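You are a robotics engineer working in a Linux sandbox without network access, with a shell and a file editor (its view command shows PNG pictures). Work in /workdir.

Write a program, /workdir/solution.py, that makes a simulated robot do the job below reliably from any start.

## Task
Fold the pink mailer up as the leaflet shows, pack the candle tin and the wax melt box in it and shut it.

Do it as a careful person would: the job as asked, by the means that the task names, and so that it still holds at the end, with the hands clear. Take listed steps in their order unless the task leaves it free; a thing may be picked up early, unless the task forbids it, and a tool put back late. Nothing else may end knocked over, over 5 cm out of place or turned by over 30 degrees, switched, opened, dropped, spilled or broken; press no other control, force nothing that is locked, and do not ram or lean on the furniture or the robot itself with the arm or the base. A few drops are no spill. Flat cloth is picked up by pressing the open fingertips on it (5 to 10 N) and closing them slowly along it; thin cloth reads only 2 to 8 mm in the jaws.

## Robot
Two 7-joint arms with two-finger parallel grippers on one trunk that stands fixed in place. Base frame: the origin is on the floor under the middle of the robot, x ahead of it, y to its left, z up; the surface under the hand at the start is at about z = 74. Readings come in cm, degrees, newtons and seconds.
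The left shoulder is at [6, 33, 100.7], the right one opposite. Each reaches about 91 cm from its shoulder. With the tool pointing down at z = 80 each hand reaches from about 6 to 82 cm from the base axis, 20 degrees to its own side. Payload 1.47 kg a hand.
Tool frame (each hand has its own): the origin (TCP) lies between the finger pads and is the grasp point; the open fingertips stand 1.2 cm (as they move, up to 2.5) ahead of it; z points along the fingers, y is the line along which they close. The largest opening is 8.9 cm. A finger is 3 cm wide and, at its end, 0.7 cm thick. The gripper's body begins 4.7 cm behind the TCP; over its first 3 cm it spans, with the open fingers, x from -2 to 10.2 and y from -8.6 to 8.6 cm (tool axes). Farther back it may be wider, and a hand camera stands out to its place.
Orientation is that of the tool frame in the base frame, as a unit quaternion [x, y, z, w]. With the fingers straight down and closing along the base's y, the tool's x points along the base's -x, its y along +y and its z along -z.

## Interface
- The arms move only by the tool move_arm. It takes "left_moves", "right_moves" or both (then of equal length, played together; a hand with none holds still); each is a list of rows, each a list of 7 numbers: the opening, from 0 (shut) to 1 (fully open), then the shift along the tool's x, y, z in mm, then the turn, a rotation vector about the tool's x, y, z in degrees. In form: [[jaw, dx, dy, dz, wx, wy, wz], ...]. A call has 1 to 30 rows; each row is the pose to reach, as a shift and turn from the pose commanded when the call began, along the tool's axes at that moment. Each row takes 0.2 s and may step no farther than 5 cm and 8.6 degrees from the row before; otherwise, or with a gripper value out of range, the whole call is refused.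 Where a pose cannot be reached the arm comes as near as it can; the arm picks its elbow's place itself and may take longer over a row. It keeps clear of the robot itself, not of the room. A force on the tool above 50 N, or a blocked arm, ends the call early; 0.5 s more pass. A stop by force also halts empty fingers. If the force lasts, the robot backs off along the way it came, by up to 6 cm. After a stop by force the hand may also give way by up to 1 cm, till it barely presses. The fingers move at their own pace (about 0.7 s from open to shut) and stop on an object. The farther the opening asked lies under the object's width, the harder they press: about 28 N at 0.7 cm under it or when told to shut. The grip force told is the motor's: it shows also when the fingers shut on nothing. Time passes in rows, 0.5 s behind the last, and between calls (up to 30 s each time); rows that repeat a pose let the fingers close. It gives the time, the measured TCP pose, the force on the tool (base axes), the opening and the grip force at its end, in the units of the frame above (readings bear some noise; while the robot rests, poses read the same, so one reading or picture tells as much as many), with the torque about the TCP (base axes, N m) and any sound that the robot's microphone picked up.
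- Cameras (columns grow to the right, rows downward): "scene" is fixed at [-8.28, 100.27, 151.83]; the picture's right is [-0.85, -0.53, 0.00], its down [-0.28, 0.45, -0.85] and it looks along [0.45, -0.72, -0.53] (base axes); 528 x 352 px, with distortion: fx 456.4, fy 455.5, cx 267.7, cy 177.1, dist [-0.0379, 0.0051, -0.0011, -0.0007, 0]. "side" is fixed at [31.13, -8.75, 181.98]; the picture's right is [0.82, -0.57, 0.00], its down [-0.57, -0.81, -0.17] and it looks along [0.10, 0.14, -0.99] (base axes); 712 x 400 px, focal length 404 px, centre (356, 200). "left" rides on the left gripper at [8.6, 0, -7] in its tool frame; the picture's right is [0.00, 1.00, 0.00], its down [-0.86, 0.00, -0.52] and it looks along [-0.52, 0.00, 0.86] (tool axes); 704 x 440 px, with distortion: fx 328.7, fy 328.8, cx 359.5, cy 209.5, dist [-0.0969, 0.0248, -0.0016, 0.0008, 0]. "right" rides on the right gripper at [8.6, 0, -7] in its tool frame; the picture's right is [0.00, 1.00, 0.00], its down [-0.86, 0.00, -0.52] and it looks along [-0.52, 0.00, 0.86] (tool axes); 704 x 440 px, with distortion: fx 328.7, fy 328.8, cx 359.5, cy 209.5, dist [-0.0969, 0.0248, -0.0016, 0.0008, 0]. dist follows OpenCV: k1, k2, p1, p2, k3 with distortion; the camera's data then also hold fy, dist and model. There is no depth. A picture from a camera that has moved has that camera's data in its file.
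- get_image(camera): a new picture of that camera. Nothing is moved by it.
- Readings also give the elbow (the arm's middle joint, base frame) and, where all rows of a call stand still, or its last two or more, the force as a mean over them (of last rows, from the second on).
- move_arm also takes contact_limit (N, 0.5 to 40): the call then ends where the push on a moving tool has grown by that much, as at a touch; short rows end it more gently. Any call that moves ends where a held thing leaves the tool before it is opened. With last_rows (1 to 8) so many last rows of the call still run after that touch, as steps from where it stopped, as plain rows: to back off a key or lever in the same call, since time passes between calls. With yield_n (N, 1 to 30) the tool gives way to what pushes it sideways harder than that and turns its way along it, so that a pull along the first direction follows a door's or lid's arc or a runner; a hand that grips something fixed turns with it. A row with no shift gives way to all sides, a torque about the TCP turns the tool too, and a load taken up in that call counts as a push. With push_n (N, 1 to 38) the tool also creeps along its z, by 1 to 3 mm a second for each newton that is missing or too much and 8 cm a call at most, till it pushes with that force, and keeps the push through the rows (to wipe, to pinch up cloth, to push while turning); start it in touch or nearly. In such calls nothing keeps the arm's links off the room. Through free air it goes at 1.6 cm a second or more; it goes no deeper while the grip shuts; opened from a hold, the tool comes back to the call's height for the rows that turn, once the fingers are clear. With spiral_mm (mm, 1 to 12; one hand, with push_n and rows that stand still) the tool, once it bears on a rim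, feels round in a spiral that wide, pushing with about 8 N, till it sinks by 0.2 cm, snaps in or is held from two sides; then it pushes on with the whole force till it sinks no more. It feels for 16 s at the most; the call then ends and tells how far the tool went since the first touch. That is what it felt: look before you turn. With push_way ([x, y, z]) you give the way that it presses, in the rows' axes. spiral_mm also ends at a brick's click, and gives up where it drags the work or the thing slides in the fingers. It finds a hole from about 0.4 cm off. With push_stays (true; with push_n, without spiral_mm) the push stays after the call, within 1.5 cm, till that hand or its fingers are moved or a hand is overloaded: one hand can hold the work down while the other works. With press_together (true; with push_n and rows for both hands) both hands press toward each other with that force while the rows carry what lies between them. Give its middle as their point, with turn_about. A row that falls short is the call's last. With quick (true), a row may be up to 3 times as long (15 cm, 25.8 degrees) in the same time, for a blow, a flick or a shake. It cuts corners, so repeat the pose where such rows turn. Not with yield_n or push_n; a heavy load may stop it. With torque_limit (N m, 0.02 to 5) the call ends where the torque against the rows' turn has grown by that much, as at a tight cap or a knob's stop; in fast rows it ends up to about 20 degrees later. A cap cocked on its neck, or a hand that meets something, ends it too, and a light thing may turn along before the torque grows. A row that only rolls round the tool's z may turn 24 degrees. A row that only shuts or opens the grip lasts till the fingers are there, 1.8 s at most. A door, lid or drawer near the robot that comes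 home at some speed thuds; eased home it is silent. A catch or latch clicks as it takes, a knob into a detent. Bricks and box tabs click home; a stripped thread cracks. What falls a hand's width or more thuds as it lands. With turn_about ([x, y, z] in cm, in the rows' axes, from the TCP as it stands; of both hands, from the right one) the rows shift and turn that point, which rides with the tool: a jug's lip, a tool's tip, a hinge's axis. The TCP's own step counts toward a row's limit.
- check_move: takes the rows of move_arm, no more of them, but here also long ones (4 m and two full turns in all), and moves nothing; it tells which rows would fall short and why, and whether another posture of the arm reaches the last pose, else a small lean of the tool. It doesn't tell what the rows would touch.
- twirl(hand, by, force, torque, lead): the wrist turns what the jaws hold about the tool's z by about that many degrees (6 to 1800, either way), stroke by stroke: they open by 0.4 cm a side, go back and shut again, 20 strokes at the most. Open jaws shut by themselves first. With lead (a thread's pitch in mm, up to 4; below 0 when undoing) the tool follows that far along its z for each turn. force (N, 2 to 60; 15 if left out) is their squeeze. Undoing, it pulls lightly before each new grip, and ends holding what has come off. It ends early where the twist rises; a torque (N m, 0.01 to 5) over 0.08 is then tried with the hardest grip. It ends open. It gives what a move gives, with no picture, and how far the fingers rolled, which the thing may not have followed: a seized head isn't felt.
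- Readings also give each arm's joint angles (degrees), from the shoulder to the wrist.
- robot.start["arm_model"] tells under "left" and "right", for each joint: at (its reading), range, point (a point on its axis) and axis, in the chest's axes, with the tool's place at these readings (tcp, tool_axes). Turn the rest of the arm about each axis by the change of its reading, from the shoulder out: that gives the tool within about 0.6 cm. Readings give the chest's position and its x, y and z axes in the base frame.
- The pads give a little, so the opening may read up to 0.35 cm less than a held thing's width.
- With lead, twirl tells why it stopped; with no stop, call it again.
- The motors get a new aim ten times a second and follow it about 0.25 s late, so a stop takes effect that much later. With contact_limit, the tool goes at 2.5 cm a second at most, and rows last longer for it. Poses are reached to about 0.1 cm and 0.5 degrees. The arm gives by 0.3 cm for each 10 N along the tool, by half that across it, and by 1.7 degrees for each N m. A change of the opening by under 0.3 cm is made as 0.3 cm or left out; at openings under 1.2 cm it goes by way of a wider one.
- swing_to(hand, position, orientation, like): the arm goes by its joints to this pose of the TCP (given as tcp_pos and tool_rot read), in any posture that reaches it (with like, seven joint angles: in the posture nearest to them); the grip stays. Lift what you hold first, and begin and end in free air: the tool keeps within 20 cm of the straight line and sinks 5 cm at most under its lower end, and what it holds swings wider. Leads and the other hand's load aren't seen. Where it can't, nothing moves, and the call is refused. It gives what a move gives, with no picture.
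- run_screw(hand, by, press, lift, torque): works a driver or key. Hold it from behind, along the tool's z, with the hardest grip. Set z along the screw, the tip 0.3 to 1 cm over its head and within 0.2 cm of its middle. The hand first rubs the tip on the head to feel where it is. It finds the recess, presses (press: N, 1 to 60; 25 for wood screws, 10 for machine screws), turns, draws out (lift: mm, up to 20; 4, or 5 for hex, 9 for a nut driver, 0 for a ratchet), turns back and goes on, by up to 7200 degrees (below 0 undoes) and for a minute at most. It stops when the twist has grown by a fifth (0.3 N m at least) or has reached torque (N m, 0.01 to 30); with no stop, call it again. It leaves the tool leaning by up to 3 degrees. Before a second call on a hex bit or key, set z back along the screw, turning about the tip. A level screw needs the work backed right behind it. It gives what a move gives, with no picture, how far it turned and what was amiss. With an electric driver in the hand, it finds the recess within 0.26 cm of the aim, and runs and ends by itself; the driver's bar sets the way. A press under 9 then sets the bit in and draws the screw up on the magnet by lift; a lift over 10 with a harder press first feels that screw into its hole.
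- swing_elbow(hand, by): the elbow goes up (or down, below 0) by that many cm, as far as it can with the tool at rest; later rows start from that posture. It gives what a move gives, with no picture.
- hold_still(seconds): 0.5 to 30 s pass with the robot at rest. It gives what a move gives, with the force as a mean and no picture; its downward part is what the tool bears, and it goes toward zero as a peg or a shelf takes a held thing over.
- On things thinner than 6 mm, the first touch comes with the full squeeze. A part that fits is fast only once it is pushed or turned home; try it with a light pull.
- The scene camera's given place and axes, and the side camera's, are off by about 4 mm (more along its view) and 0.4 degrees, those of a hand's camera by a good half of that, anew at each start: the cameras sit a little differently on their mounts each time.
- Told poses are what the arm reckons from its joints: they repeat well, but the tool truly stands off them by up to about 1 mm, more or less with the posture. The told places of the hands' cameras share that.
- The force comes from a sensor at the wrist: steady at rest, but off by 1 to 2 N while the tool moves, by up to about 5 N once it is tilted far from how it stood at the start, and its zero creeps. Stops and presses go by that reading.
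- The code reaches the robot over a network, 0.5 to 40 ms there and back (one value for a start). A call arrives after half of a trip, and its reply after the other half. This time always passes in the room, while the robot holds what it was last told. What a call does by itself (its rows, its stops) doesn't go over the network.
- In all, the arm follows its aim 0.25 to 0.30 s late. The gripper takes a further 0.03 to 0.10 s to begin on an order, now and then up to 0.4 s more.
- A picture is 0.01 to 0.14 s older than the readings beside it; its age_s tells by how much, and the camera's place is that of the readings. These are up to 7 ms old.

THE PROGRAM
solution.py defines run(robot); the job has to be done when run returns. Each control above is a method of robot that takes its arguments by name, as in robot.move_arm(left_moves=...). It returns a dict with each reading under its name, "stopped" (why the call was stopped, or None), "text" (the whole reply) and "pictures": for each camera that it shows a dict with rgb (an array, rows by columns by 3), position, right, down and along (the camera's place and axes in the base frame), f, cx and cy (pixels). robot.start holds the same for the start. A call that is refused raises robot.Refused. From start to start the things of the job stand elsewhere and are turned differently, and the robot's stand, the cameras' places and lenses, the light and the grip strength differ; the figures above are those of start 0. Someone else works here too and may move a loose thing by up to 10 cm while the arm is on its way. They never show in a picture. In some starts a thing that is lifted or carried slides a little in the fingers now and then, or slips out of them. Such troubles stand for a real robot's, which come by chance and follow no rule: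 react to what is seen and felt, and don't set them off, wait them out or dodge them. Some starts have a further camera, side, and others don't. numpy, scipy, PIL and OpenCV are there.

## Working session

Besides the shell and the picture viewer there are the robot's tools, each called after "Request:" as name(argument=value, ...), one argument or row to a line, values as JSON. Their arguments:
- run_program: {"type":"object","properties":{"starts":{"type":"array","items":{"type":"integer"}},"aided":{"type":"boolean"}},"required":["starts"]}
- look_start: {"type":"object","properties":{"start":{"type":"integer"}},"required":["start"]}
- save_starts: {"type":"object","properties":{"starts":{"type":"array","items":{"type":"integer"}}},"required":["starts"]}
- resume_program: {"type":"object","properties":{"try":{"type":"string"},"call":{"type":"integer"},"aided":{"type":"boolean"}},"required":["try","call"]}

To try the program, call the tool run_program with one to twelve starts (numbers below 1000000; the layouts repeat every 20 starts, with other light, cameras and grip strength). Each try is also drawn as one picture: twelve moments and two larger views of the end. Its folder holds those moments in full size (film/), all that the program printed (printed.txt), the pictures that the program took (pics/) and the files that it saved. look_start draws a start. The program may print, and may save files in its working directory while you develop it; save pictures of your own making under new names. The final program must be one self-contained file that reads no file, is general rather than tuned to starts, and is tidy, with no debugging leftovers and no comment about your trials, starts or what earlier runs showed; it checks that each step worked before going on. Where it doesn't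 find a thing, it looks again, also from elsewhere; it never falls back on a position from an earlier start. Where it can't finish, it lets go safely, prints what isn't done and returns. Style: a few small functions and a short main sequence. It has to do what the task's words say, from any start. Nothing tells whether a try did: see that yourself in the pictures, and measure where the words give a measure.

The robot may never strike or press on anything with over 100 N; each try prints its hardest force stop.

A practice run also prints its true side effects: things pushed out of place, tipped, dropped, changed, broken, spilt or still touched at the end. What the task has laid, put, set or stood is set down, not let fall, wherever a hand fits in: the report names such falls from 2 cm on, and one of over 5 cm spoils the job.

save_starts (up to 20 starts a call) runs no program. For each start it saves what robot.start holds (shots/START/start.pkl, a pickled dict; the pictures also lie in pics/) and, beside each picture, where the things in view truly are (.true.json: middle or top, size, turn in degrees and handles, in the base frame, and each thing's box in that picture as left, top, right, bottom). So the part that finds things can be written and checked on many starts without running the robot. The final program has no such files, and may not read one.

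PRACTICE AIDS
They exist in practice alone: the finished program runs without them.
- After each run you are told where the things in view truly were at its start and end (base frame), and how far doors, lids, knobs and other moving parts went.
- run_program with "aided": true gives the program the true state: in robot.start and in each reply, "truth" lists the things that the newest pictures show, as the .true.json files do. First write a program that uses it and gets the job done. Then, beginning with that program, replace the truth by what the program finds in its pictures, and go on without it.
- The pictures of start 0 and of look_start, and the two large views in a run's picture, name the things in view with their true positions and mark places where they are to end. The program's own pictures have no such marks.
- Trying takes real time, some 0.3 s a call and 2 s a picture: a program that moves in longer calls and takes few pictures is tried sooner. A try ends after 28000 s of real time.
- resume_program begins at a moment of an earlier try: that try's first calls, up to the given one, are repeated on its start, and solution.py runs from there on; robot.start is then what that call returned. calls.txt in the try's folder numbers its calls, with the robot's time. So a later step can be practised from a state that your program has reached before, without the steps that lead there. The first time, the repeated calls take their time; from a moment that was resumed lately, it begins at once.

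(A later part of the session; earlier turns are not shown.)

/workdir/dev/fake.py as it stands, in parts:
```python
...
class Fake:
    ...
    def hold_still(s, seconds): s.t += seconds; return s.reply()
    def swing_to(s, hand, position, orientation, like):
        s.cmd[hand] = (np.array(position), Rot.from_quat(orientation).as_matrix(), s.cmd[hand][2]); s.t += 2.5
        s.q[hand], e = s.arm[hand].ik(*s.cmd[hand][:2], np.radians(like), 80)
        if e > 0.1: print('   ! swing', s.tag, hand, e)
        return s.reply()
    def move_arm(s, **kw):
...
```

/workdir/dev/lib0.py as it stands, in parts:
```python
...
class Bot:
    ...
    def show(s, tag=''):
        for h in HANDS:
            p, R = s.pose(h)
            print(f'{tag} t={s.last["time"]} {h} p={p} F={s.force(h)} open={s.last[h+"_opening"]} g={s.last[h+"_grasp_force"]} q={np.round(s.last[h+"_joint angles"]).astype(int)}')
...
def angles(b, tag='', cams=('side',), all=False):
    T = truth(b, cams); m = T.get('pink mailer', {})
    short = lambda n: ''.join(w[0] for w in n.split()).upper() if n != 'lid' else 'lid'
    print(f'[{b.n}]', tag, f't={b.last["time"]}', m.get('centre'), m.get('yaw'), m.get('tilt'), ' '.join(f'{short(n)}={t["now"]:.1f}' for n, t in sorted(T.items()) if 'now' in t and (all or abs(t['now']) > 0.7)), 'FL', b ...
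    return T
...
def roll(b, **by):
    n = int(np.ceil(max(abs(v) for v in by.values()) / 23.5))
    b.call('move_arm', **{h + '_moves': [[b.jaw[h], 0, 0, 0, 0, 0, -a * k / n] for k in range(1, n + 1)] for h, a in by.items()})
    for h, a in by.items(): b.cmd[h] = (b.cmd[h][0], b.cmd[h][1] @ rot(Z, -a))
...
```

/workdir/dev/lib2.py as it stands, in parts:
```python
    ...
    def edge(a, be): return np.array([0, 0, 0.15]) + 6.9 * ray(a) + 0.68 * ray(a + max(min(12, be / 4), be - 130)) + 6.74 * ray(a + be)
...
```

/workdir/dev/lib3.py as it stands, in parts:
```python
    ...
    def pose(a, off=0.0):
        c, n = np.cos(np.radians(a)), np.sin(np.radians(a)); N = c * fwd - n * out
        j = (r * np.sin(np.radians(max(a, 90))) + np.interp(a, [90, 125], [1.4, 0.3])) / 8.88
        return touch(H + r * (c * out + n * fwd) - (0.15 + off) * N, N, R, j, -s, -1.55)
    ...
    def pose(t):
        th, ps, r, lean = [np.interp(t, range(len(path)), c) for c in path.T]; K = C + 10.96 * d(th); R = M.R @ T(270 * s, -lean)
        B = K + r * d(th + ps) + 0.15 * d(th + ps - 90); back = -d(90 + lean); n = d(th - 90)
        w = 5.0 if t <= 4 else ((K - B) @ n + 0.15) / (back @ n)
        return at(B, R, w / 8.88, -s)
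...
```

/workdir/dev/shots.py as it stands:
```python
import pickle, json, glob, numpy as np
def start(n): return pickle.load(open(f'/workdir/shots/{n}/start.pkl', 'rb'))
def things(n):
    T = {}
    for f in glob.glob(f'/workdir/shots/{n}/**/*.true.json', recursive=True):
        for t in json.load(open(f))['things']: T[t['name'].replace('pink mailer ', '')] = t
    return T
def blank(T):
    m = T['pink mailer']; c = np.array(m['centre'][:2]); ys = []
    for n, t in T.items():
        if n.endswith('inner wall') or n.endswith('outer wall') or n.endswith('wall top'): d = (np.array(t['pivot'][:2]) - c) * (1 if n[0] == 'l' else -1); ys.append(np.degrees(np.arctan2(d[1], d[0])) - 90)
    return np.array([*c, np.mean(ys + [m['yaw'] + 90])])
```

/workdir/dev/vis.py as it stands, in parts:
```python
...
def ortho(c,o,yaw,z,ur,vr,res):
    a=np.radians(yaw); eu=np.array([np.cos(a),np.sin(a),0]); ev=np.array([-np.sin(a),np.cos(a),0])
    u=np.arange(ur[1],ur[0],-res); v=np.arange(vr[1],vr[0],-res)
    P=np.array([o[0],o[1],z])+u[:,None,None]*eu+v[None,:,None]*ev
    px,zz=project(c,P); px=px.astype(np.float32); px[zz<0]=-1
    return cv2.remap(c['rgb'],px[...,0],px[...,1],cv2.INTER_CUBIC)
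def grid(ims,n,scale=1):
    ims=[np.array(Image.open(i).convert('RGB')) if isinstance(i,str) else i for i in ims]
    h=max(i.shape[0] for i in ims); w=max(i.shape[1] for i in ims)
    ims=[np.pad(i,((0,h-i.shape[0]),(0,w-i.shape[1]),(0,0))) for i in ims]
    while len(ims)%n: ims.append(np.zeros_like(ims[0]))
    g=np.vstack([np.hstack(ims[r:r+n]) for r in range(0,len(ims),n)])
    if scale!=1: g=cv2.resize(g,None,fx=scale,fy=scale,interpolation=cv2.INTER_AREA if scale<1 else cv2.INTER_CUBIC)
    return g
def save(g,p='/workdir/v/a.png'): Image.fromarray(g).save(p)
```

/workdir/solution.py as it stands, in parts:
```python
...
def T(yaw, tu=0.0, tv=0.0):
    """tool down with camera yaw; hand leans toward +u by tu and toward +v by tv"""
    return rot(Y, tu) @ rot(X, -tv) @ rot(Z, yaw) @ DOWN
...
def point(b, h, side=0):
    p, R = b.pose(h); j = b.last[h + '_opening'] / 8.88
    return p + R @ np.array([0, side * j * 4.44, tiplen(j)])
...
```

```bash
cd /workdir; python3 - <<'E'
import sys; sys.path.insert(0,'dev')
from vis import *; from shots import *; from lib0 import *
ims=[]
for n in range(20):
    S=start(n); Tt=things(n); t=Tt['candle tin']['centre']
    for cam in ('right','left','scene','side'):
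        c=S['pictures'].get(cam)
        ims.append(ortho(c,t,0,76.55,(-5.5,5.5),(-5.5,5.5),0.1)[:110,:110] if c else np.zeros((110,110,3),np.uint8))
save(grid(ims,12))
names=set()
for n in range(20): names|=set(k for k in things(n))
print(sorted(names))
E
```

```text
['back wall', 'candle tin', 'front wall', 'grooved post', 'inside', 'lantern roof', 'leaflet', 'left back ear', 'left front ear', 'left inner wall', 'left lid wing', 'left outer wall', 'left wall top', 'lid', 'pink mailer', 'post holder', 'red pillar candle', 'right back ear', 'right front ear', 'right inner wall', 'right lid wing', 'right outer wall', 'right wall top', 'tuck flap', 'wax melt box']
```

View /workdir/v/a.png

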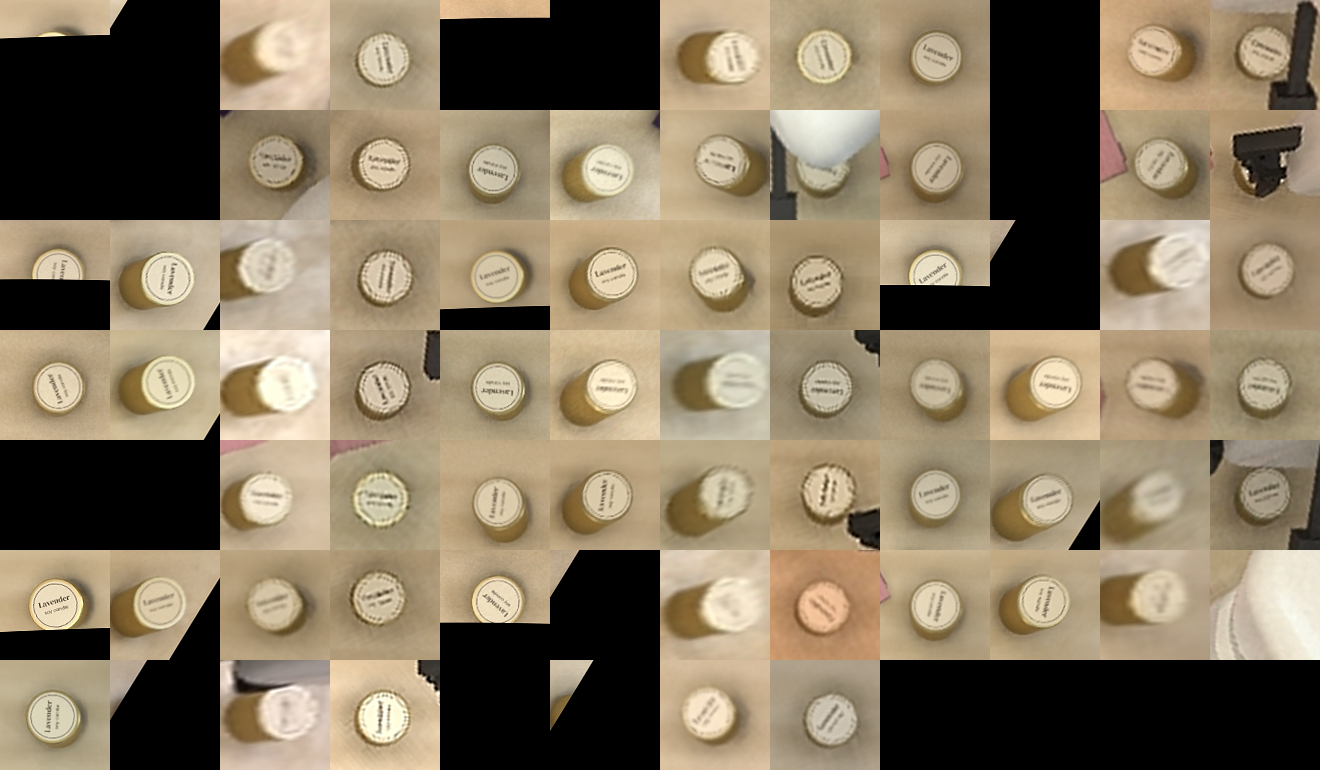

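```bash
cd /workdir; python3 - <<'E'
import sys; sys.path.insert(0,'dev')
from vis import *; from shots import *; import geo
ims=[]
for n in (7,):
    S=start(n); x,y,a=blank(things(n)); c=S['pictures']['left']
    res=0.04; im=ortho(c,(x,y),a,74.3,(-3,31),(-4,25),res)
    im2=im.copy()
    for k,v in geo.PAN.items():
        P=np.array(v[3],float); px=np.c_[(25-P[:,1])/res,(31-P[:,0])/res]
        cv2.polylines(im2,[np.round(px*16).astype(np.int32)],True,(0,0,255),1,cv2.LINE_AA,4)
    ims+=[im,im2]
save(grid(ims,2))
E
```

```text
(no output)
```

View /workdir/v/a.png

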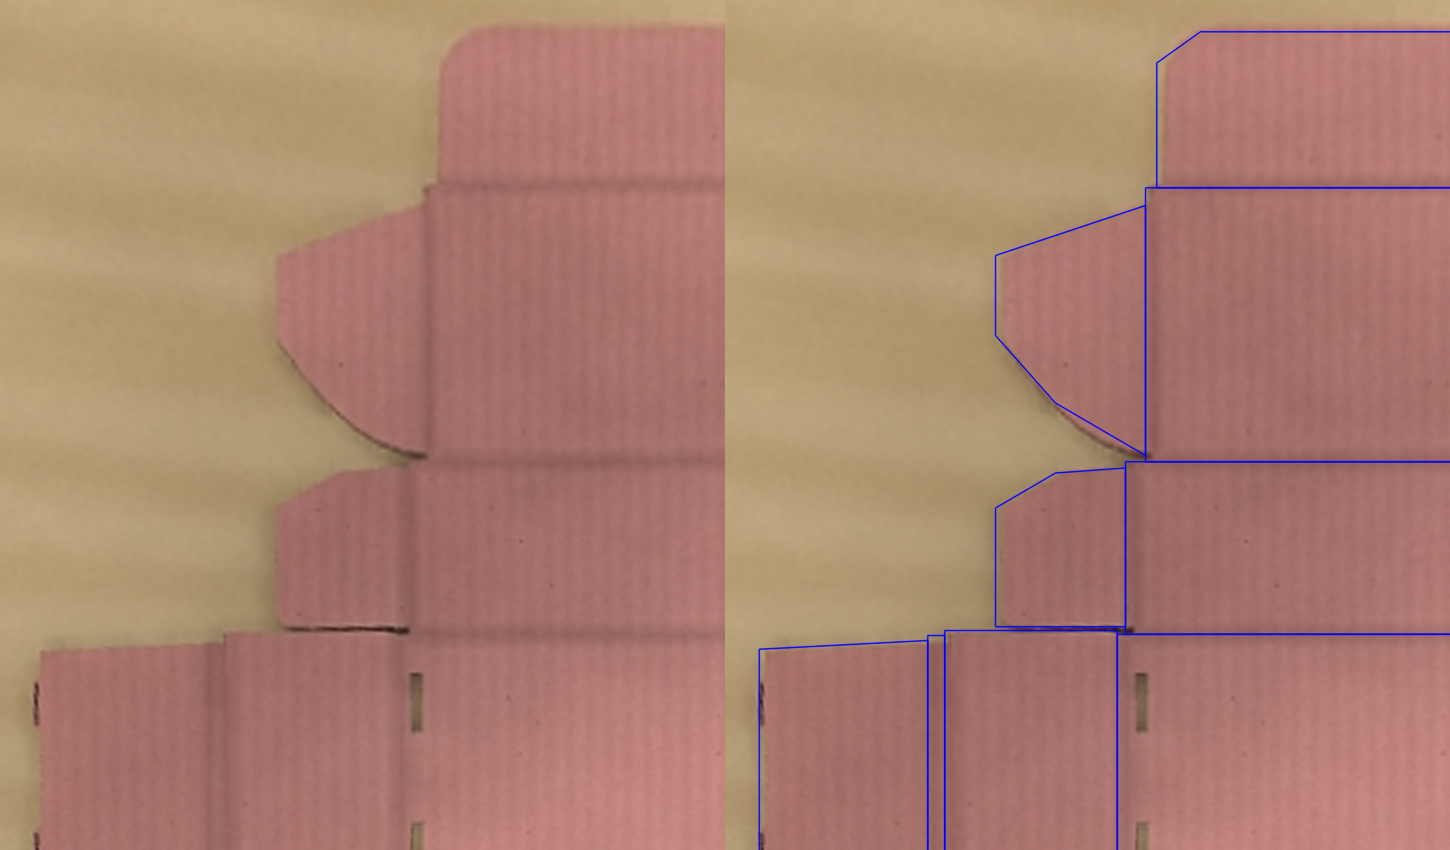

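```bash
mkdir -p /workdir/src; cd /workdir; cat > src/a_arms.py <<'E'
"""Folds the pink mailer, packs the candle tin and the wax melt box in it and shuts it.

Lengths are in cm, angles in degrees, forces in N. In the mailer's own frame u runs from the
front wall toward the lid, v to the left and h up. Card springs back, so every crease is bent
past its final angle. After each step the hand cameras measure the mailer anew.
"""
import re
from typing import NamedTuple

import cv2
import numpy as np
from scipy.ndimage import map_coordinates
from scipy.optimize import least_squares
from scipy.spatial.transform import Rotation

X, Y, Z = np.eye(3)
SIDE = {'left': 1, 'right': -1}
OTHER = {'left': 'right', 'right': 'left'}
TABLE = 74.0
OPEN = 8.88


class Trouble(Exception):
    """A step did not go as planned."""


# ---------------------------------------------------------------- geometry

def sin(angle):
    return np.sin(np.radians(angle))


def cos(angle):
    return np.cos(np.radians(angle))


def rot(axis, angle):
    return Rotation.from_rotvec(np.radians(angle) * np.asarray(axis, float)).as_matrix()


def turn_between(a, b):
    """Rotation vector from orientation a to b, in a's axes."""
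    return np.degrees(Rotation.from_matrix(a.T @ b).as_rotvec())


def tool(yaw, lean_u=0.0, lean_v=0.0):
    """Fingers down, the camera toward -u at yaw 0, the wrist leaning toward +u and +v."""
    return rot(Y, lean_u) @ rot(X, -lean_v) @ rot(Z, yaw) @ np.diag([-1.0, 1.0, -1.0])


def ray(angle):
    """Direction of a flap that lay along -u and has been raised by angle."""
    return np.array([-cos(angle), 0, sin(angle)])


class Frame:
    """An upright frame on the table; called with (u, v, h) it gives that point in base axes."""

    def __init__(self, x, y, yaw):
        self.x, self.y, self.yaw = x, y, yaw
        self.R = rot(Z, yaw)
        self.u, self.v = self.R @ X, self.R @ Y

    def __call__(self, u, v, h=0.0):
        return np.array([self.x, self.y, TABLE]) + self.R @ [u, v, h]

    def local(self, point):
        return (point - self(0, 0)) @ self.R

    def sub(self, u, v, yaw):
        return Frame(*self(u, v)[:2], self.yaw + yaw)


class Pose(NamedTuple):
    """A hand's TCP, its orientation and the gap between its jaws."""
    p: np.ndarray
    R: np.ndarray
    gap: float

    def by(self, shift):
        return self._replace(p=self.p + shift)

    def jaws(self, gap):
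        return self._replace(gap=gap)

    def about(self, point, axis, angle):
        turn = rot(axis, angle)
        return Pose(point + turn @ (self.p - point), turn @ self.R, self.gap)


def tip_length(gap):
    return np.interp(gap, np.linspace(0, OPEN, 9), [2.44, 2.5, 2.51, 2.46, 2.36, 2.21, 2.0, 1.68, 1.22])


def tip_at(point, R, gap, finger=0, x=0.0, back=0.0):
    """Pose with a finger's pad (+1 or -1; 0 is between them) at point, `back` behind its tip."""
    return Pose(point - R @ [x, finger * gap / 2, tip_length(gap) - back], R, gap)


def tip_on(point, push, R, gap, finger=0, x=0.0):
    """Pose whose finger (0: either) just touches the plane through point that faces `push`."""
    corners = np.array([(a, s * (gap / 2 + out), -back) for a in (-1.55, 1.55)
                        for s in ((finger,) if finger else (1, -1))
                        for out, back in ((0, 0), (0.7, 0), (1.3, 0.8))])
    middle = np.array([x, finger * (gap / 2 + 0.35), 0])
    ahead = ((corners - middle) @ R.T @ push).max()
    return Pose(point - R @ (middle + tip_length(gap) * Z) - ahead * push, R, gap)


# ---------------------------------------------------------------- arms

def rows_between(a, b, step):
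    """How many rows the way from pose a to pose b needs."""
    way, turn = np.linalg.norm(b.p - a.p), turn_between(a.R, b.R)
    rolls = way < 1e-6 and np.linalg.norm(turn[:2]) < 1e-3
    return int(max(1, np.ceil(max(way / step, np.linalg.norm(turn) / (23 if rolls else 8.3)) - 1e-6)))


def blend(a, b, t):
    return Pose(a.p + t * (b.p - a.p), a.R @ rot(turn_between(a.R, b.R), t), a.gap + t * (b.gap - a.gap))


class Arms:
    """Moves the hands through poses given in base axes."""

    def __init__(self, robot):
        self.robot, self.last, self.pressing = robot, robot.start, set()
        self.pose = {h: self.measured(h, self.opening(h)) for h in SIDE}

    def measured(self, hand, gap):
        return Pose(np.array(self.last[hand + '_tcp_pos'], float),
                    Rotation.from_quat(self.last[hand + '_tool_rot']).as_matrix(), gap)

    def force(self, hand):
        return np.array(self.last.get(hand + '_mean force', self.last[hand + '_force']))

    def moment(self, hand):
        return np.array(self.last[hand + '_moment'])

    def opening(self, hand):
        return self.last[hand + '_opening']

    def grip(self, hand):
        return self.last[hand + '_grasp_force']

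    def joints(self, hand):
        return self.last[hand + '_joint angles']

    def wait(self, seconds):
        self.last = self.robot.hold_still(seconds=seconds)

    def picture(self, camera):
        return self.robot.get_image(camera=camera)['pictures'][camera]

    def swing(self, hand, goal, like):
        self.last = self.robot.swing_to(hand=hand, position=goal.p.tolist(), like=[float(q) for q in like],
                                        orientation=Rotation.from_matrix(goal.R).as_quat().tolist())
        self.pose[hand] = self.measured(hand, self.pose[hand].gap)

    def go(self, hand, *poses, **options):
        return self.move({hand: poses}, **options)

    def move(self, paths, step=4.5, holding=False, **options):
        """Plays the hands' paths together. True if a touch, or the loss of what is held, ended them."""
        rows = {h: [self.pose[h]] for h in paths}
        for goals in zip(*paths.values()):
            starts = [rows[h][-1] for h in paths]
            count = max(rows_between(a, b, step) for a, b in zip(starts, goals))
            for h, a, b in zip(paths, starts, goals):
                rows[h] += [blend(a, b, (k + 1) / count) for k in range(count)]
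        rows = {h: poses[1:] for h, poses in rows.items()}
        while any(rows.values()):
            why = self.send({h: poses[:30] for h, poses in rows.items()}, options)
            if 'held thing' in why and not holding:
                done = int(re.search(r'row (\d+)', self.last['text']).group(1)) - 1
                return self.move({h: poses[done:] for h, poses in rows.items()}, step, **options)
            if 'held thing' in why or 'as was asked' in why:
                return True
            if why:
                raise Trouble(why)
            rows = {h: poses[30:] for h, poses in rows.items()}
        return False

    def send(self, rows, options):
        """One call of move_arm; keeps track of the poses that the robot now holds."""
        moves = {h + '_moves': [[float(np.clip(q.gap / OPEN, 0, 1)),
                                 *(10 * (q.p - self.pose[h].p) @ self.pose[h].R).tolist(),
                                 *turn_between(self.pose[h].R, q.R).tolist()] for q in poses]
                 for h, poses in rows.items()}
        self.last = self.robot.move_arm(**moves, **options)
        why = self.last['stopped'] or ''
        for h in SIDE if why else rows:
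            asked = rows[h][-1] if h in rows else self.pose[h]
            got, load = self.measured(h, asked.gap), np.linalg.norm(self.force(h))
            off, skew = np.linalg.norm(got.p - asked.p), np.linalg.norm(turn_between(asked.R, got.R))
            crept = 'push_n' in options or h in self.pressing
            self.pose[h] = got if why or crept or (load < 2.5 and (off > 0.15 or skew > 0.7)) else asked
            if 'push_n' in options:
                self.pressing.add(h)
            elif load < 2.5 or why:
                self.pressing.discard(h)
            if not (why or crept) and (off > 1 + 0.1 * load or skew > 4):
                why = f'the {h} hand fell short'
        return why

    def lift(self, hand, height):
        self.go(hand, self.pose[hand].by(height * Z))

    def feel(self, hand, shift, force=4):
        """Moves slowly until the hand touches something. True if it did."""
        return self.go(hand, self.pose[hand].by(shift), step=0.2, contact_limit=force)

    def bear(self, hand, force, reach=2.0):
        """Lowers the hand onto what is under it. Gives the touch pose and the shift that presses with force."""
        if not self.feel(hand, -reach * Z, 5):
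            raise Trouble(f'nothing under the {hand} hand')
        touch, before = self.pose[hand], self.force(hand)[2]
        self.go(hand, *[touch.by(-0.6 * Z)] * 3)
        f = self.force(hand)
        depth = 0.6 + (force - f[2]) / np.clip((f[2] - before) / 0.6, 10, 30)
        aside = f * [1, 1, 0] / max(f[2], 5) * force / 16
        return touch, aside * min(1, 0.5 / (np.linalg.norm(aside) + 1e-9)) - depth * Z

    def press(self, hand, force):
        touch, shift = self.bear(hand, force)
        self.go(hand, *[touch.by(shift)] * 2)


E
cat > src/b_eyes.py <<'E'
# ---------------------------------------------------------------- the mailer's shape

def blank():
    """Each panel's parent, a point on its crease, the crease's axis and its outline when flat."""
    def strip(u0, u1, v0, v1):
        return [(u0, v0), (u1, v0), (u1, v1), (u0, v1)]

    tuck = [(23.51, 7.75), (27.8, 7.75), (28.8, 7.5), (29.5, 6.8), (29.75, 5.8)]
    ear = [(5.95, 9), (12.3, 9), (12.1, 11.8), (10.7, 14.2), (5.95, 14.2)]
    wing = [(12.8, 8.2), (22.8, 8.2), (20.8, 14.2), (17.45, 14.2), (14.7, 11.9), (13.75, 10.75), (13.1, 9.5)]
    inner = [(-5.4, 16.91), (5.4, 16.91), (5.05, 23.65), (-5.05, 23.65)]
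    panels = {'base': (None, (0, 0), Y, strip(-5.65, 5.65, -9.33, 9.33)),
              'front wall': ('base', (-5.65, 0), Y, strip(-12.5, -5.65, -9, 9)),
              'back wall': ('base', (5.65, 0), -Y, strip(5.65, 12.55, -9, 9)),
              'lid': ('back wall', (12.55, 0), -Y, strip(12.55, 23.51, -8.2, 8.2)),
              'tuck flap': ('lid', (23.51, 0), -Y, tuck + [(u, -v) for u, v in tuck[::-1]])}
    for side, s in SIDE.items():
        for name, parent, crease, outline in (
                ('front ear', 'front wall', 9, [(-u, v) for u, v in ear]),
                ('back ear', 'back wall', 9, ear),
                ('outer wall', 'base', 9.33, strip(-5.8, 5.8, 9.33, 16.23)),
                ('wall top', side + ' outer wall', 16.23, strip(-5.45, 5.45, 16.23, 16.91)),
                ('inner wall', side + ' wall top', 16.91, inner),
                ('lid wing', 'lid', 8.2, wing)):
            panels[f'{side} {name}'] = parent, (0, s * crease), s * X, [(u, s * v) for u, v in outline]
    return {name: (parent, np.array([*crease, 0.15]), axis, dotted(outline))
            for name, (parent, crease, axis, outline) in panels.items()}


def dotted(outline):
    corners = np.array([(u, v, 0.15) for u, v in outline])
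    return np.vstack([np.linspace(a, b, int(np.linalg.norm(b - a)) + 1, endpoint=False)
                      for a, b in zip(corners, np.roll(corners, -1, 0))])


PANELS = blank()
PLACE = ['x', 'y', 'yaw']


def shape(state):
    """The panels' outlines and normals, for a state that holds the mailer's place and its creases' angles."""
    placed = {None: (rot(Z, state['yaw']), np.array([state['x'], state['y'], TABLE]))}
    panels = []
    for name, (parent, crease, axis, outline) in PANELS.items():
        R, t = placed[parent]
        if state.get(name):
            fold = rot(axis, state[name])
            R, t = R @ fold, t + R @ (crease - fold @ crease)
        placed[name] = R, t
        panels.append((outline @ R.T + t, R[:, 2]))
    return panels


# ---------------------------------------------------------------- pictures

class View:
    """A picture, its camera and what is pink in it. error is the camera's shift and turn on its mount."""

    def __init__(self, picture, error=np.zeros(6)):
        self.camera, self.error = picture, error
        self.log = np.log(cv2.GaussianBlur(picture['rgb'].astype(np.float32), (0, 0), 0.8) + 4)
        red, green, blue = np.moveaxis(self.log, 2, 0)
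        self.dark = red < np.log(42)
        self.pink = (red + blue - 2 * green > 0.11) & (green - blue > -0.15) & (red - green > 0.22) & ~self.dark
        self.weight = np.where(self.pink, 1, np.where(self.dark, -0.1, -0.7)).astype(np.float32)
        self.depth = signed_distance(self.pink)

    def place(self):
        axes = np.array([self.camera[k] for k in ('right', 'down', 'along')], float).T
        return self.camera['position'] + axes @ self.error[:3], axes @ rot(self.error[3:], 1)

    def pixels(self, points):
        c, (eye, axes) = self.camera, self.place()
        seen = (points - eye) @ axes
        x, y = np.moveaxis(seen[..., :2] / np.maximum(seen[..., 2:], 0.5), -1, 0)
        k1, k2, p1, p2 = c.get('dist', [0] * 5)[:4]
        r2 = np.minimum(x * x + y * y, 3)
        gain = 1 + k1 * r2 + k2 * r2 * r2
        x, y = x * gain + 2 * p1 * x * y + p2 * (r2 + 2 * x * x), y * gain + p1 * (r2 + 2 * y * y) + 2 * p2 * x * y
        return np.clip(np.stack([c['cx'] + c['f'] * x, c['cy'] + c.get('fy', c['f']) * y], -1), -2000, 2000)

    def sample(self, image, points, outside=np.nan):
        """The image's values where these points show."""
        return map_coordinates(image.astype(np.float32), np.moveaxis(self.pixels(points), -1, 0)[::-1],
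                               order=1, cval=outside)

    def faces(self, panels):
        """Outlines of the panels' faces that look toward the camera."""
        eye = self.place()[0]
        return np.vstack([edge + 0.15 * normal * np.sign((eye - edge[0]) @ normal) for edge, normal in panels])

    def silhouette(self, panels):
        mask = np.zeros(self.pink.shape, np.uint8)
        corners = np.round(16 * self.pixels(self.faces(panels))).astype(np.int32)
        for outline in np.split(corners, np.cumsum([len(edge) for edge, _ in panels])[:-1]):
            cv2.fillPoly(mask, [outline], 1, shift=4)
        return mask


def signed_distance(mask):
    """Pixels from the mask's border, negative inside."""
    inside, outside = (cv2.distanceTransform(m.astype(np.uint8), cv2.DIST_L2, 5) for m in (mask, ~mask))
    return np.where(mask, 0.5 - inside, outside - 0.5)


def overlap(views, state):
    """Pink pixels that the mailer would cover in this state, less the others."""
    panels = shape(state)
    return sum(cv2.sumElems(view.weight * view.silhouette(panels))[0] for view in views)


def climb(views, state, steps, halvings=4):
    """Pattern search for the state with the best overlap. Gives that overlap and the state."""
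    best = overlap(views, state)
    for scale in 0.5 ** np.arange(halvings):
        before = None
        while before != best:
            before = best
            for key, step in steps.items():
                for sign in (1, -1):
                    trial = {**state, key: state.get(key, 0) + sign * scale * step}
                    score = overlap(views, trial)
                    if score > best + 5:
                        best, state = score, trial
    return best, state


def refine(views, state, creases, cameras=()):
    """Fits the silhouette's border to the pink border. Each error in cameras is fitted too, in place."""
    keys = PLACE + list(creases)
    first = np.concatenate([[state.get(k, 0) for k in keys], *cameras])
    spread = np.array([5, 5, 10] + [10] * len(creases) + [0.25] * 6 * len(cameras))

    def unpack(values):
        for error, part in zip(cameras, values[len(keys):].reshape(-1, 6)):
            error[:] = part
        return {**state, **dict(zip(keys, values))}

    def misfit(values, chosen):
        panels = shape(unpack(values))
        gaps = [view.sample(view.depth, view.faces(panels)[seen], 30) for view, seen in zip(views, chosen)]
        return np.concatenate([*gaps, (values - first) / spread])

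    values = first
    for scale in (4, 1.5, 0.7):
        chosen = [border(view, shape(unpack(values))) for view in views]
        values = least_squares(misfit, values, loss='cauchy', f_scale=scale, max_nfev=12, args=(chosen,),
                               jac=lambda at, *args: slopes(misfit, at, spread / 100, *args)).x
    return unpack(values)


def slopes(function, at, steps, *args):
    base = function(at, *args)
    return np.array([(function(at + shift, *args) - base) / shift.sum() for shift in np.diag(steps)]).T


def border(view, panels):
    """Which outline points lie on the silhouette's border, clear of the fingers."""
    points = view.faces(panels)
    inside = view.sample(signed_distance(view.silhouette(panels) > 0), points)
    hidden = view.sample(cv2.blur(view.dark.astype(np.float32), (9, 9)), points)
    return (inside > -1.6) & (hidden < 0.3)


E
cat > dev/tv.py <<'E'
import sys, time; sys.path.insert(0, '/workdir/dev')
from shots import start, things
import shots, vis
exec(open('/workdir/src/a_arms.py').read() + open('/workdir/src/b_eyes.py').read())
np.set_printoptions(precision=2, suppress=True, linewidth=160)
def overlay(v, state):
    im = v.camera['rgb'].copy(); m = v.silhouette(shape(state))
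    im[v.pink] = (im[v.pink] * 0.7 + np.array([70, 0, 30])).astype(np.uint8)
    cv2.drawContours(im, cv2.findContours(m, cv2.RETR_LIST, cv2.CHAIN_APPROX_NONE)[0], -1, (0, 255, 255), 1)
    return im
E
python3 - <<'E'
exec(open('/workdir/dev/tv.py').read())
ims=[]
for n in range(0,20,2):
    S=start(n); b=shots.blank(things(n)); t=time.time()
    v=View(S['pictures']['left']); st=dict(zip(PLACE,b+[3,-4,8]))
    sc,s1=climb([v],st,dict(x=4,y=4,yaw=8)); t1=time.time()-t
    s2=refine([v],s1,[]); P=shape(s2); g=v.sample(v.depth,v.faces(P)[border(v,P)],30)
    print(n,np.array([s1[k] for k in PLACE])-b,np.array([s2[k] for k in PLACE])-b,len(g),np.percentile(g,[10,50,90]),round(t1,2),round(time.time()-t,2))
    ims.append(overlay(v,s2))
vis.save(vis.grid(ims[:4],2))
E
```

```text
0 [0. 0. 0.] [ 0.02  0.19 -0.3 ] 154 [-4.85 -0.01  0.89] 0.06 0.14
2 [0. 0. 0.] [-0.07  0.11  0.21] 178 [-7.05 -1.02  0.18] 0.04 0.11
4 [-0.5  0.   0. ] [-0.36  0.04 -0.1 ] 210 [-13.52  -0.6    0.31] 0.03 0.09
6 [-0.5  0.   0. ] [-0.38  0.04 -0.01] 223 [-12.85  -0.88   0.05] 0.03 0.09
8 [0. 0. 0.] [ 0.19 -0.11 -0.06] 158 [-14.62  -0.09   0.9 ] 0.03 0.1
10 [ 0.  -0.5  0. ] [ 0.   -0.4  -0.21] 223 [-13.34  -0.31   0.42] 0.04 0.1
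12 [ 0.  -0.5  1. ] [-0.01 -0.19  0.08] 129 [-1.85 -0.26  0.54] 0.03 0.09
14 [-0.5 -0.5  0. ] [-0.46 -0.34  0.05] 246 [-6.81  0.51  1.79] 0.03 0.08
16 [-0.5  0.   0. ] [-0.42 -0.19 -0.21] 166 [-6.49 -0.34  0.37] 0.03 0.08
18 [0. 0. 0.] [-0.04 -0.01  0.29] 151 [-16.5   -0.88   0.41] 0.03 0.1
```

```bash
cd /workdir; python3 - <<'E'
s=open('src/b_eyes.py').read()
s=s.replace("    inside = view.sample(signed_distance(view.silhouette(panels) > 0), points)\n","    solid = cv2.morphologyEx(view.silhouette(panels), cv2.MORPH_CLOSE, np.ones((5, 5), np.uint8))\n    inside = view.sample(signed_distance(solid > 0), points)\n")
open('src/b_eyes.py','w').write(s)
E
cat > /tmp/t.py <<'E'
import pickle
def azimuth(hand, point):
    return np.degrees(np.arctan2(point[1] - 33 * SIDE[hand], point[0] - 6))
def lookout(M, hand, yaw):
    s, F = SIDE[hand], Frame(np.clip(M.x, 37, 47), np.clip(M.y, 5, 16), np.clip(M.yaw, -10, 10))
    return Pose(F(-2, 20 * s, 26), F.R @ tool(yaw * s, 0, 12 * s), OPEN)
def run(robot):
    a = Arms(robot); T = {t['name']: t for t in robot.start['truth']}; m = T['pink mailer']; M = Frame(*m['centre'][:2], m['yaw'] + 90); P = []
    for h, s in SIDE.items():
        g = lookout(M, h, 30); az = azimuth(h, g.p)
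        a.swing(h, g, [-s * az, 5, 0, 120, 0, 60, 30 - s * az - 180]); print(a.last['time'], a.joints(h))
    for yaw in (30, 150, 270):
        a.move({h: [lookout(M, h, yaw)] for h in SIDE}); print(a.last['time'], a.joints('left'), a.joints('right'))
        P += [(h, a.picture(h)) for h in SIDE]
    pickle.dump(P, open('views.pkl', 'wb'))
E
cat src/a_arms.py /tmp/t.py > solution.py
```

```text
(no output)
```

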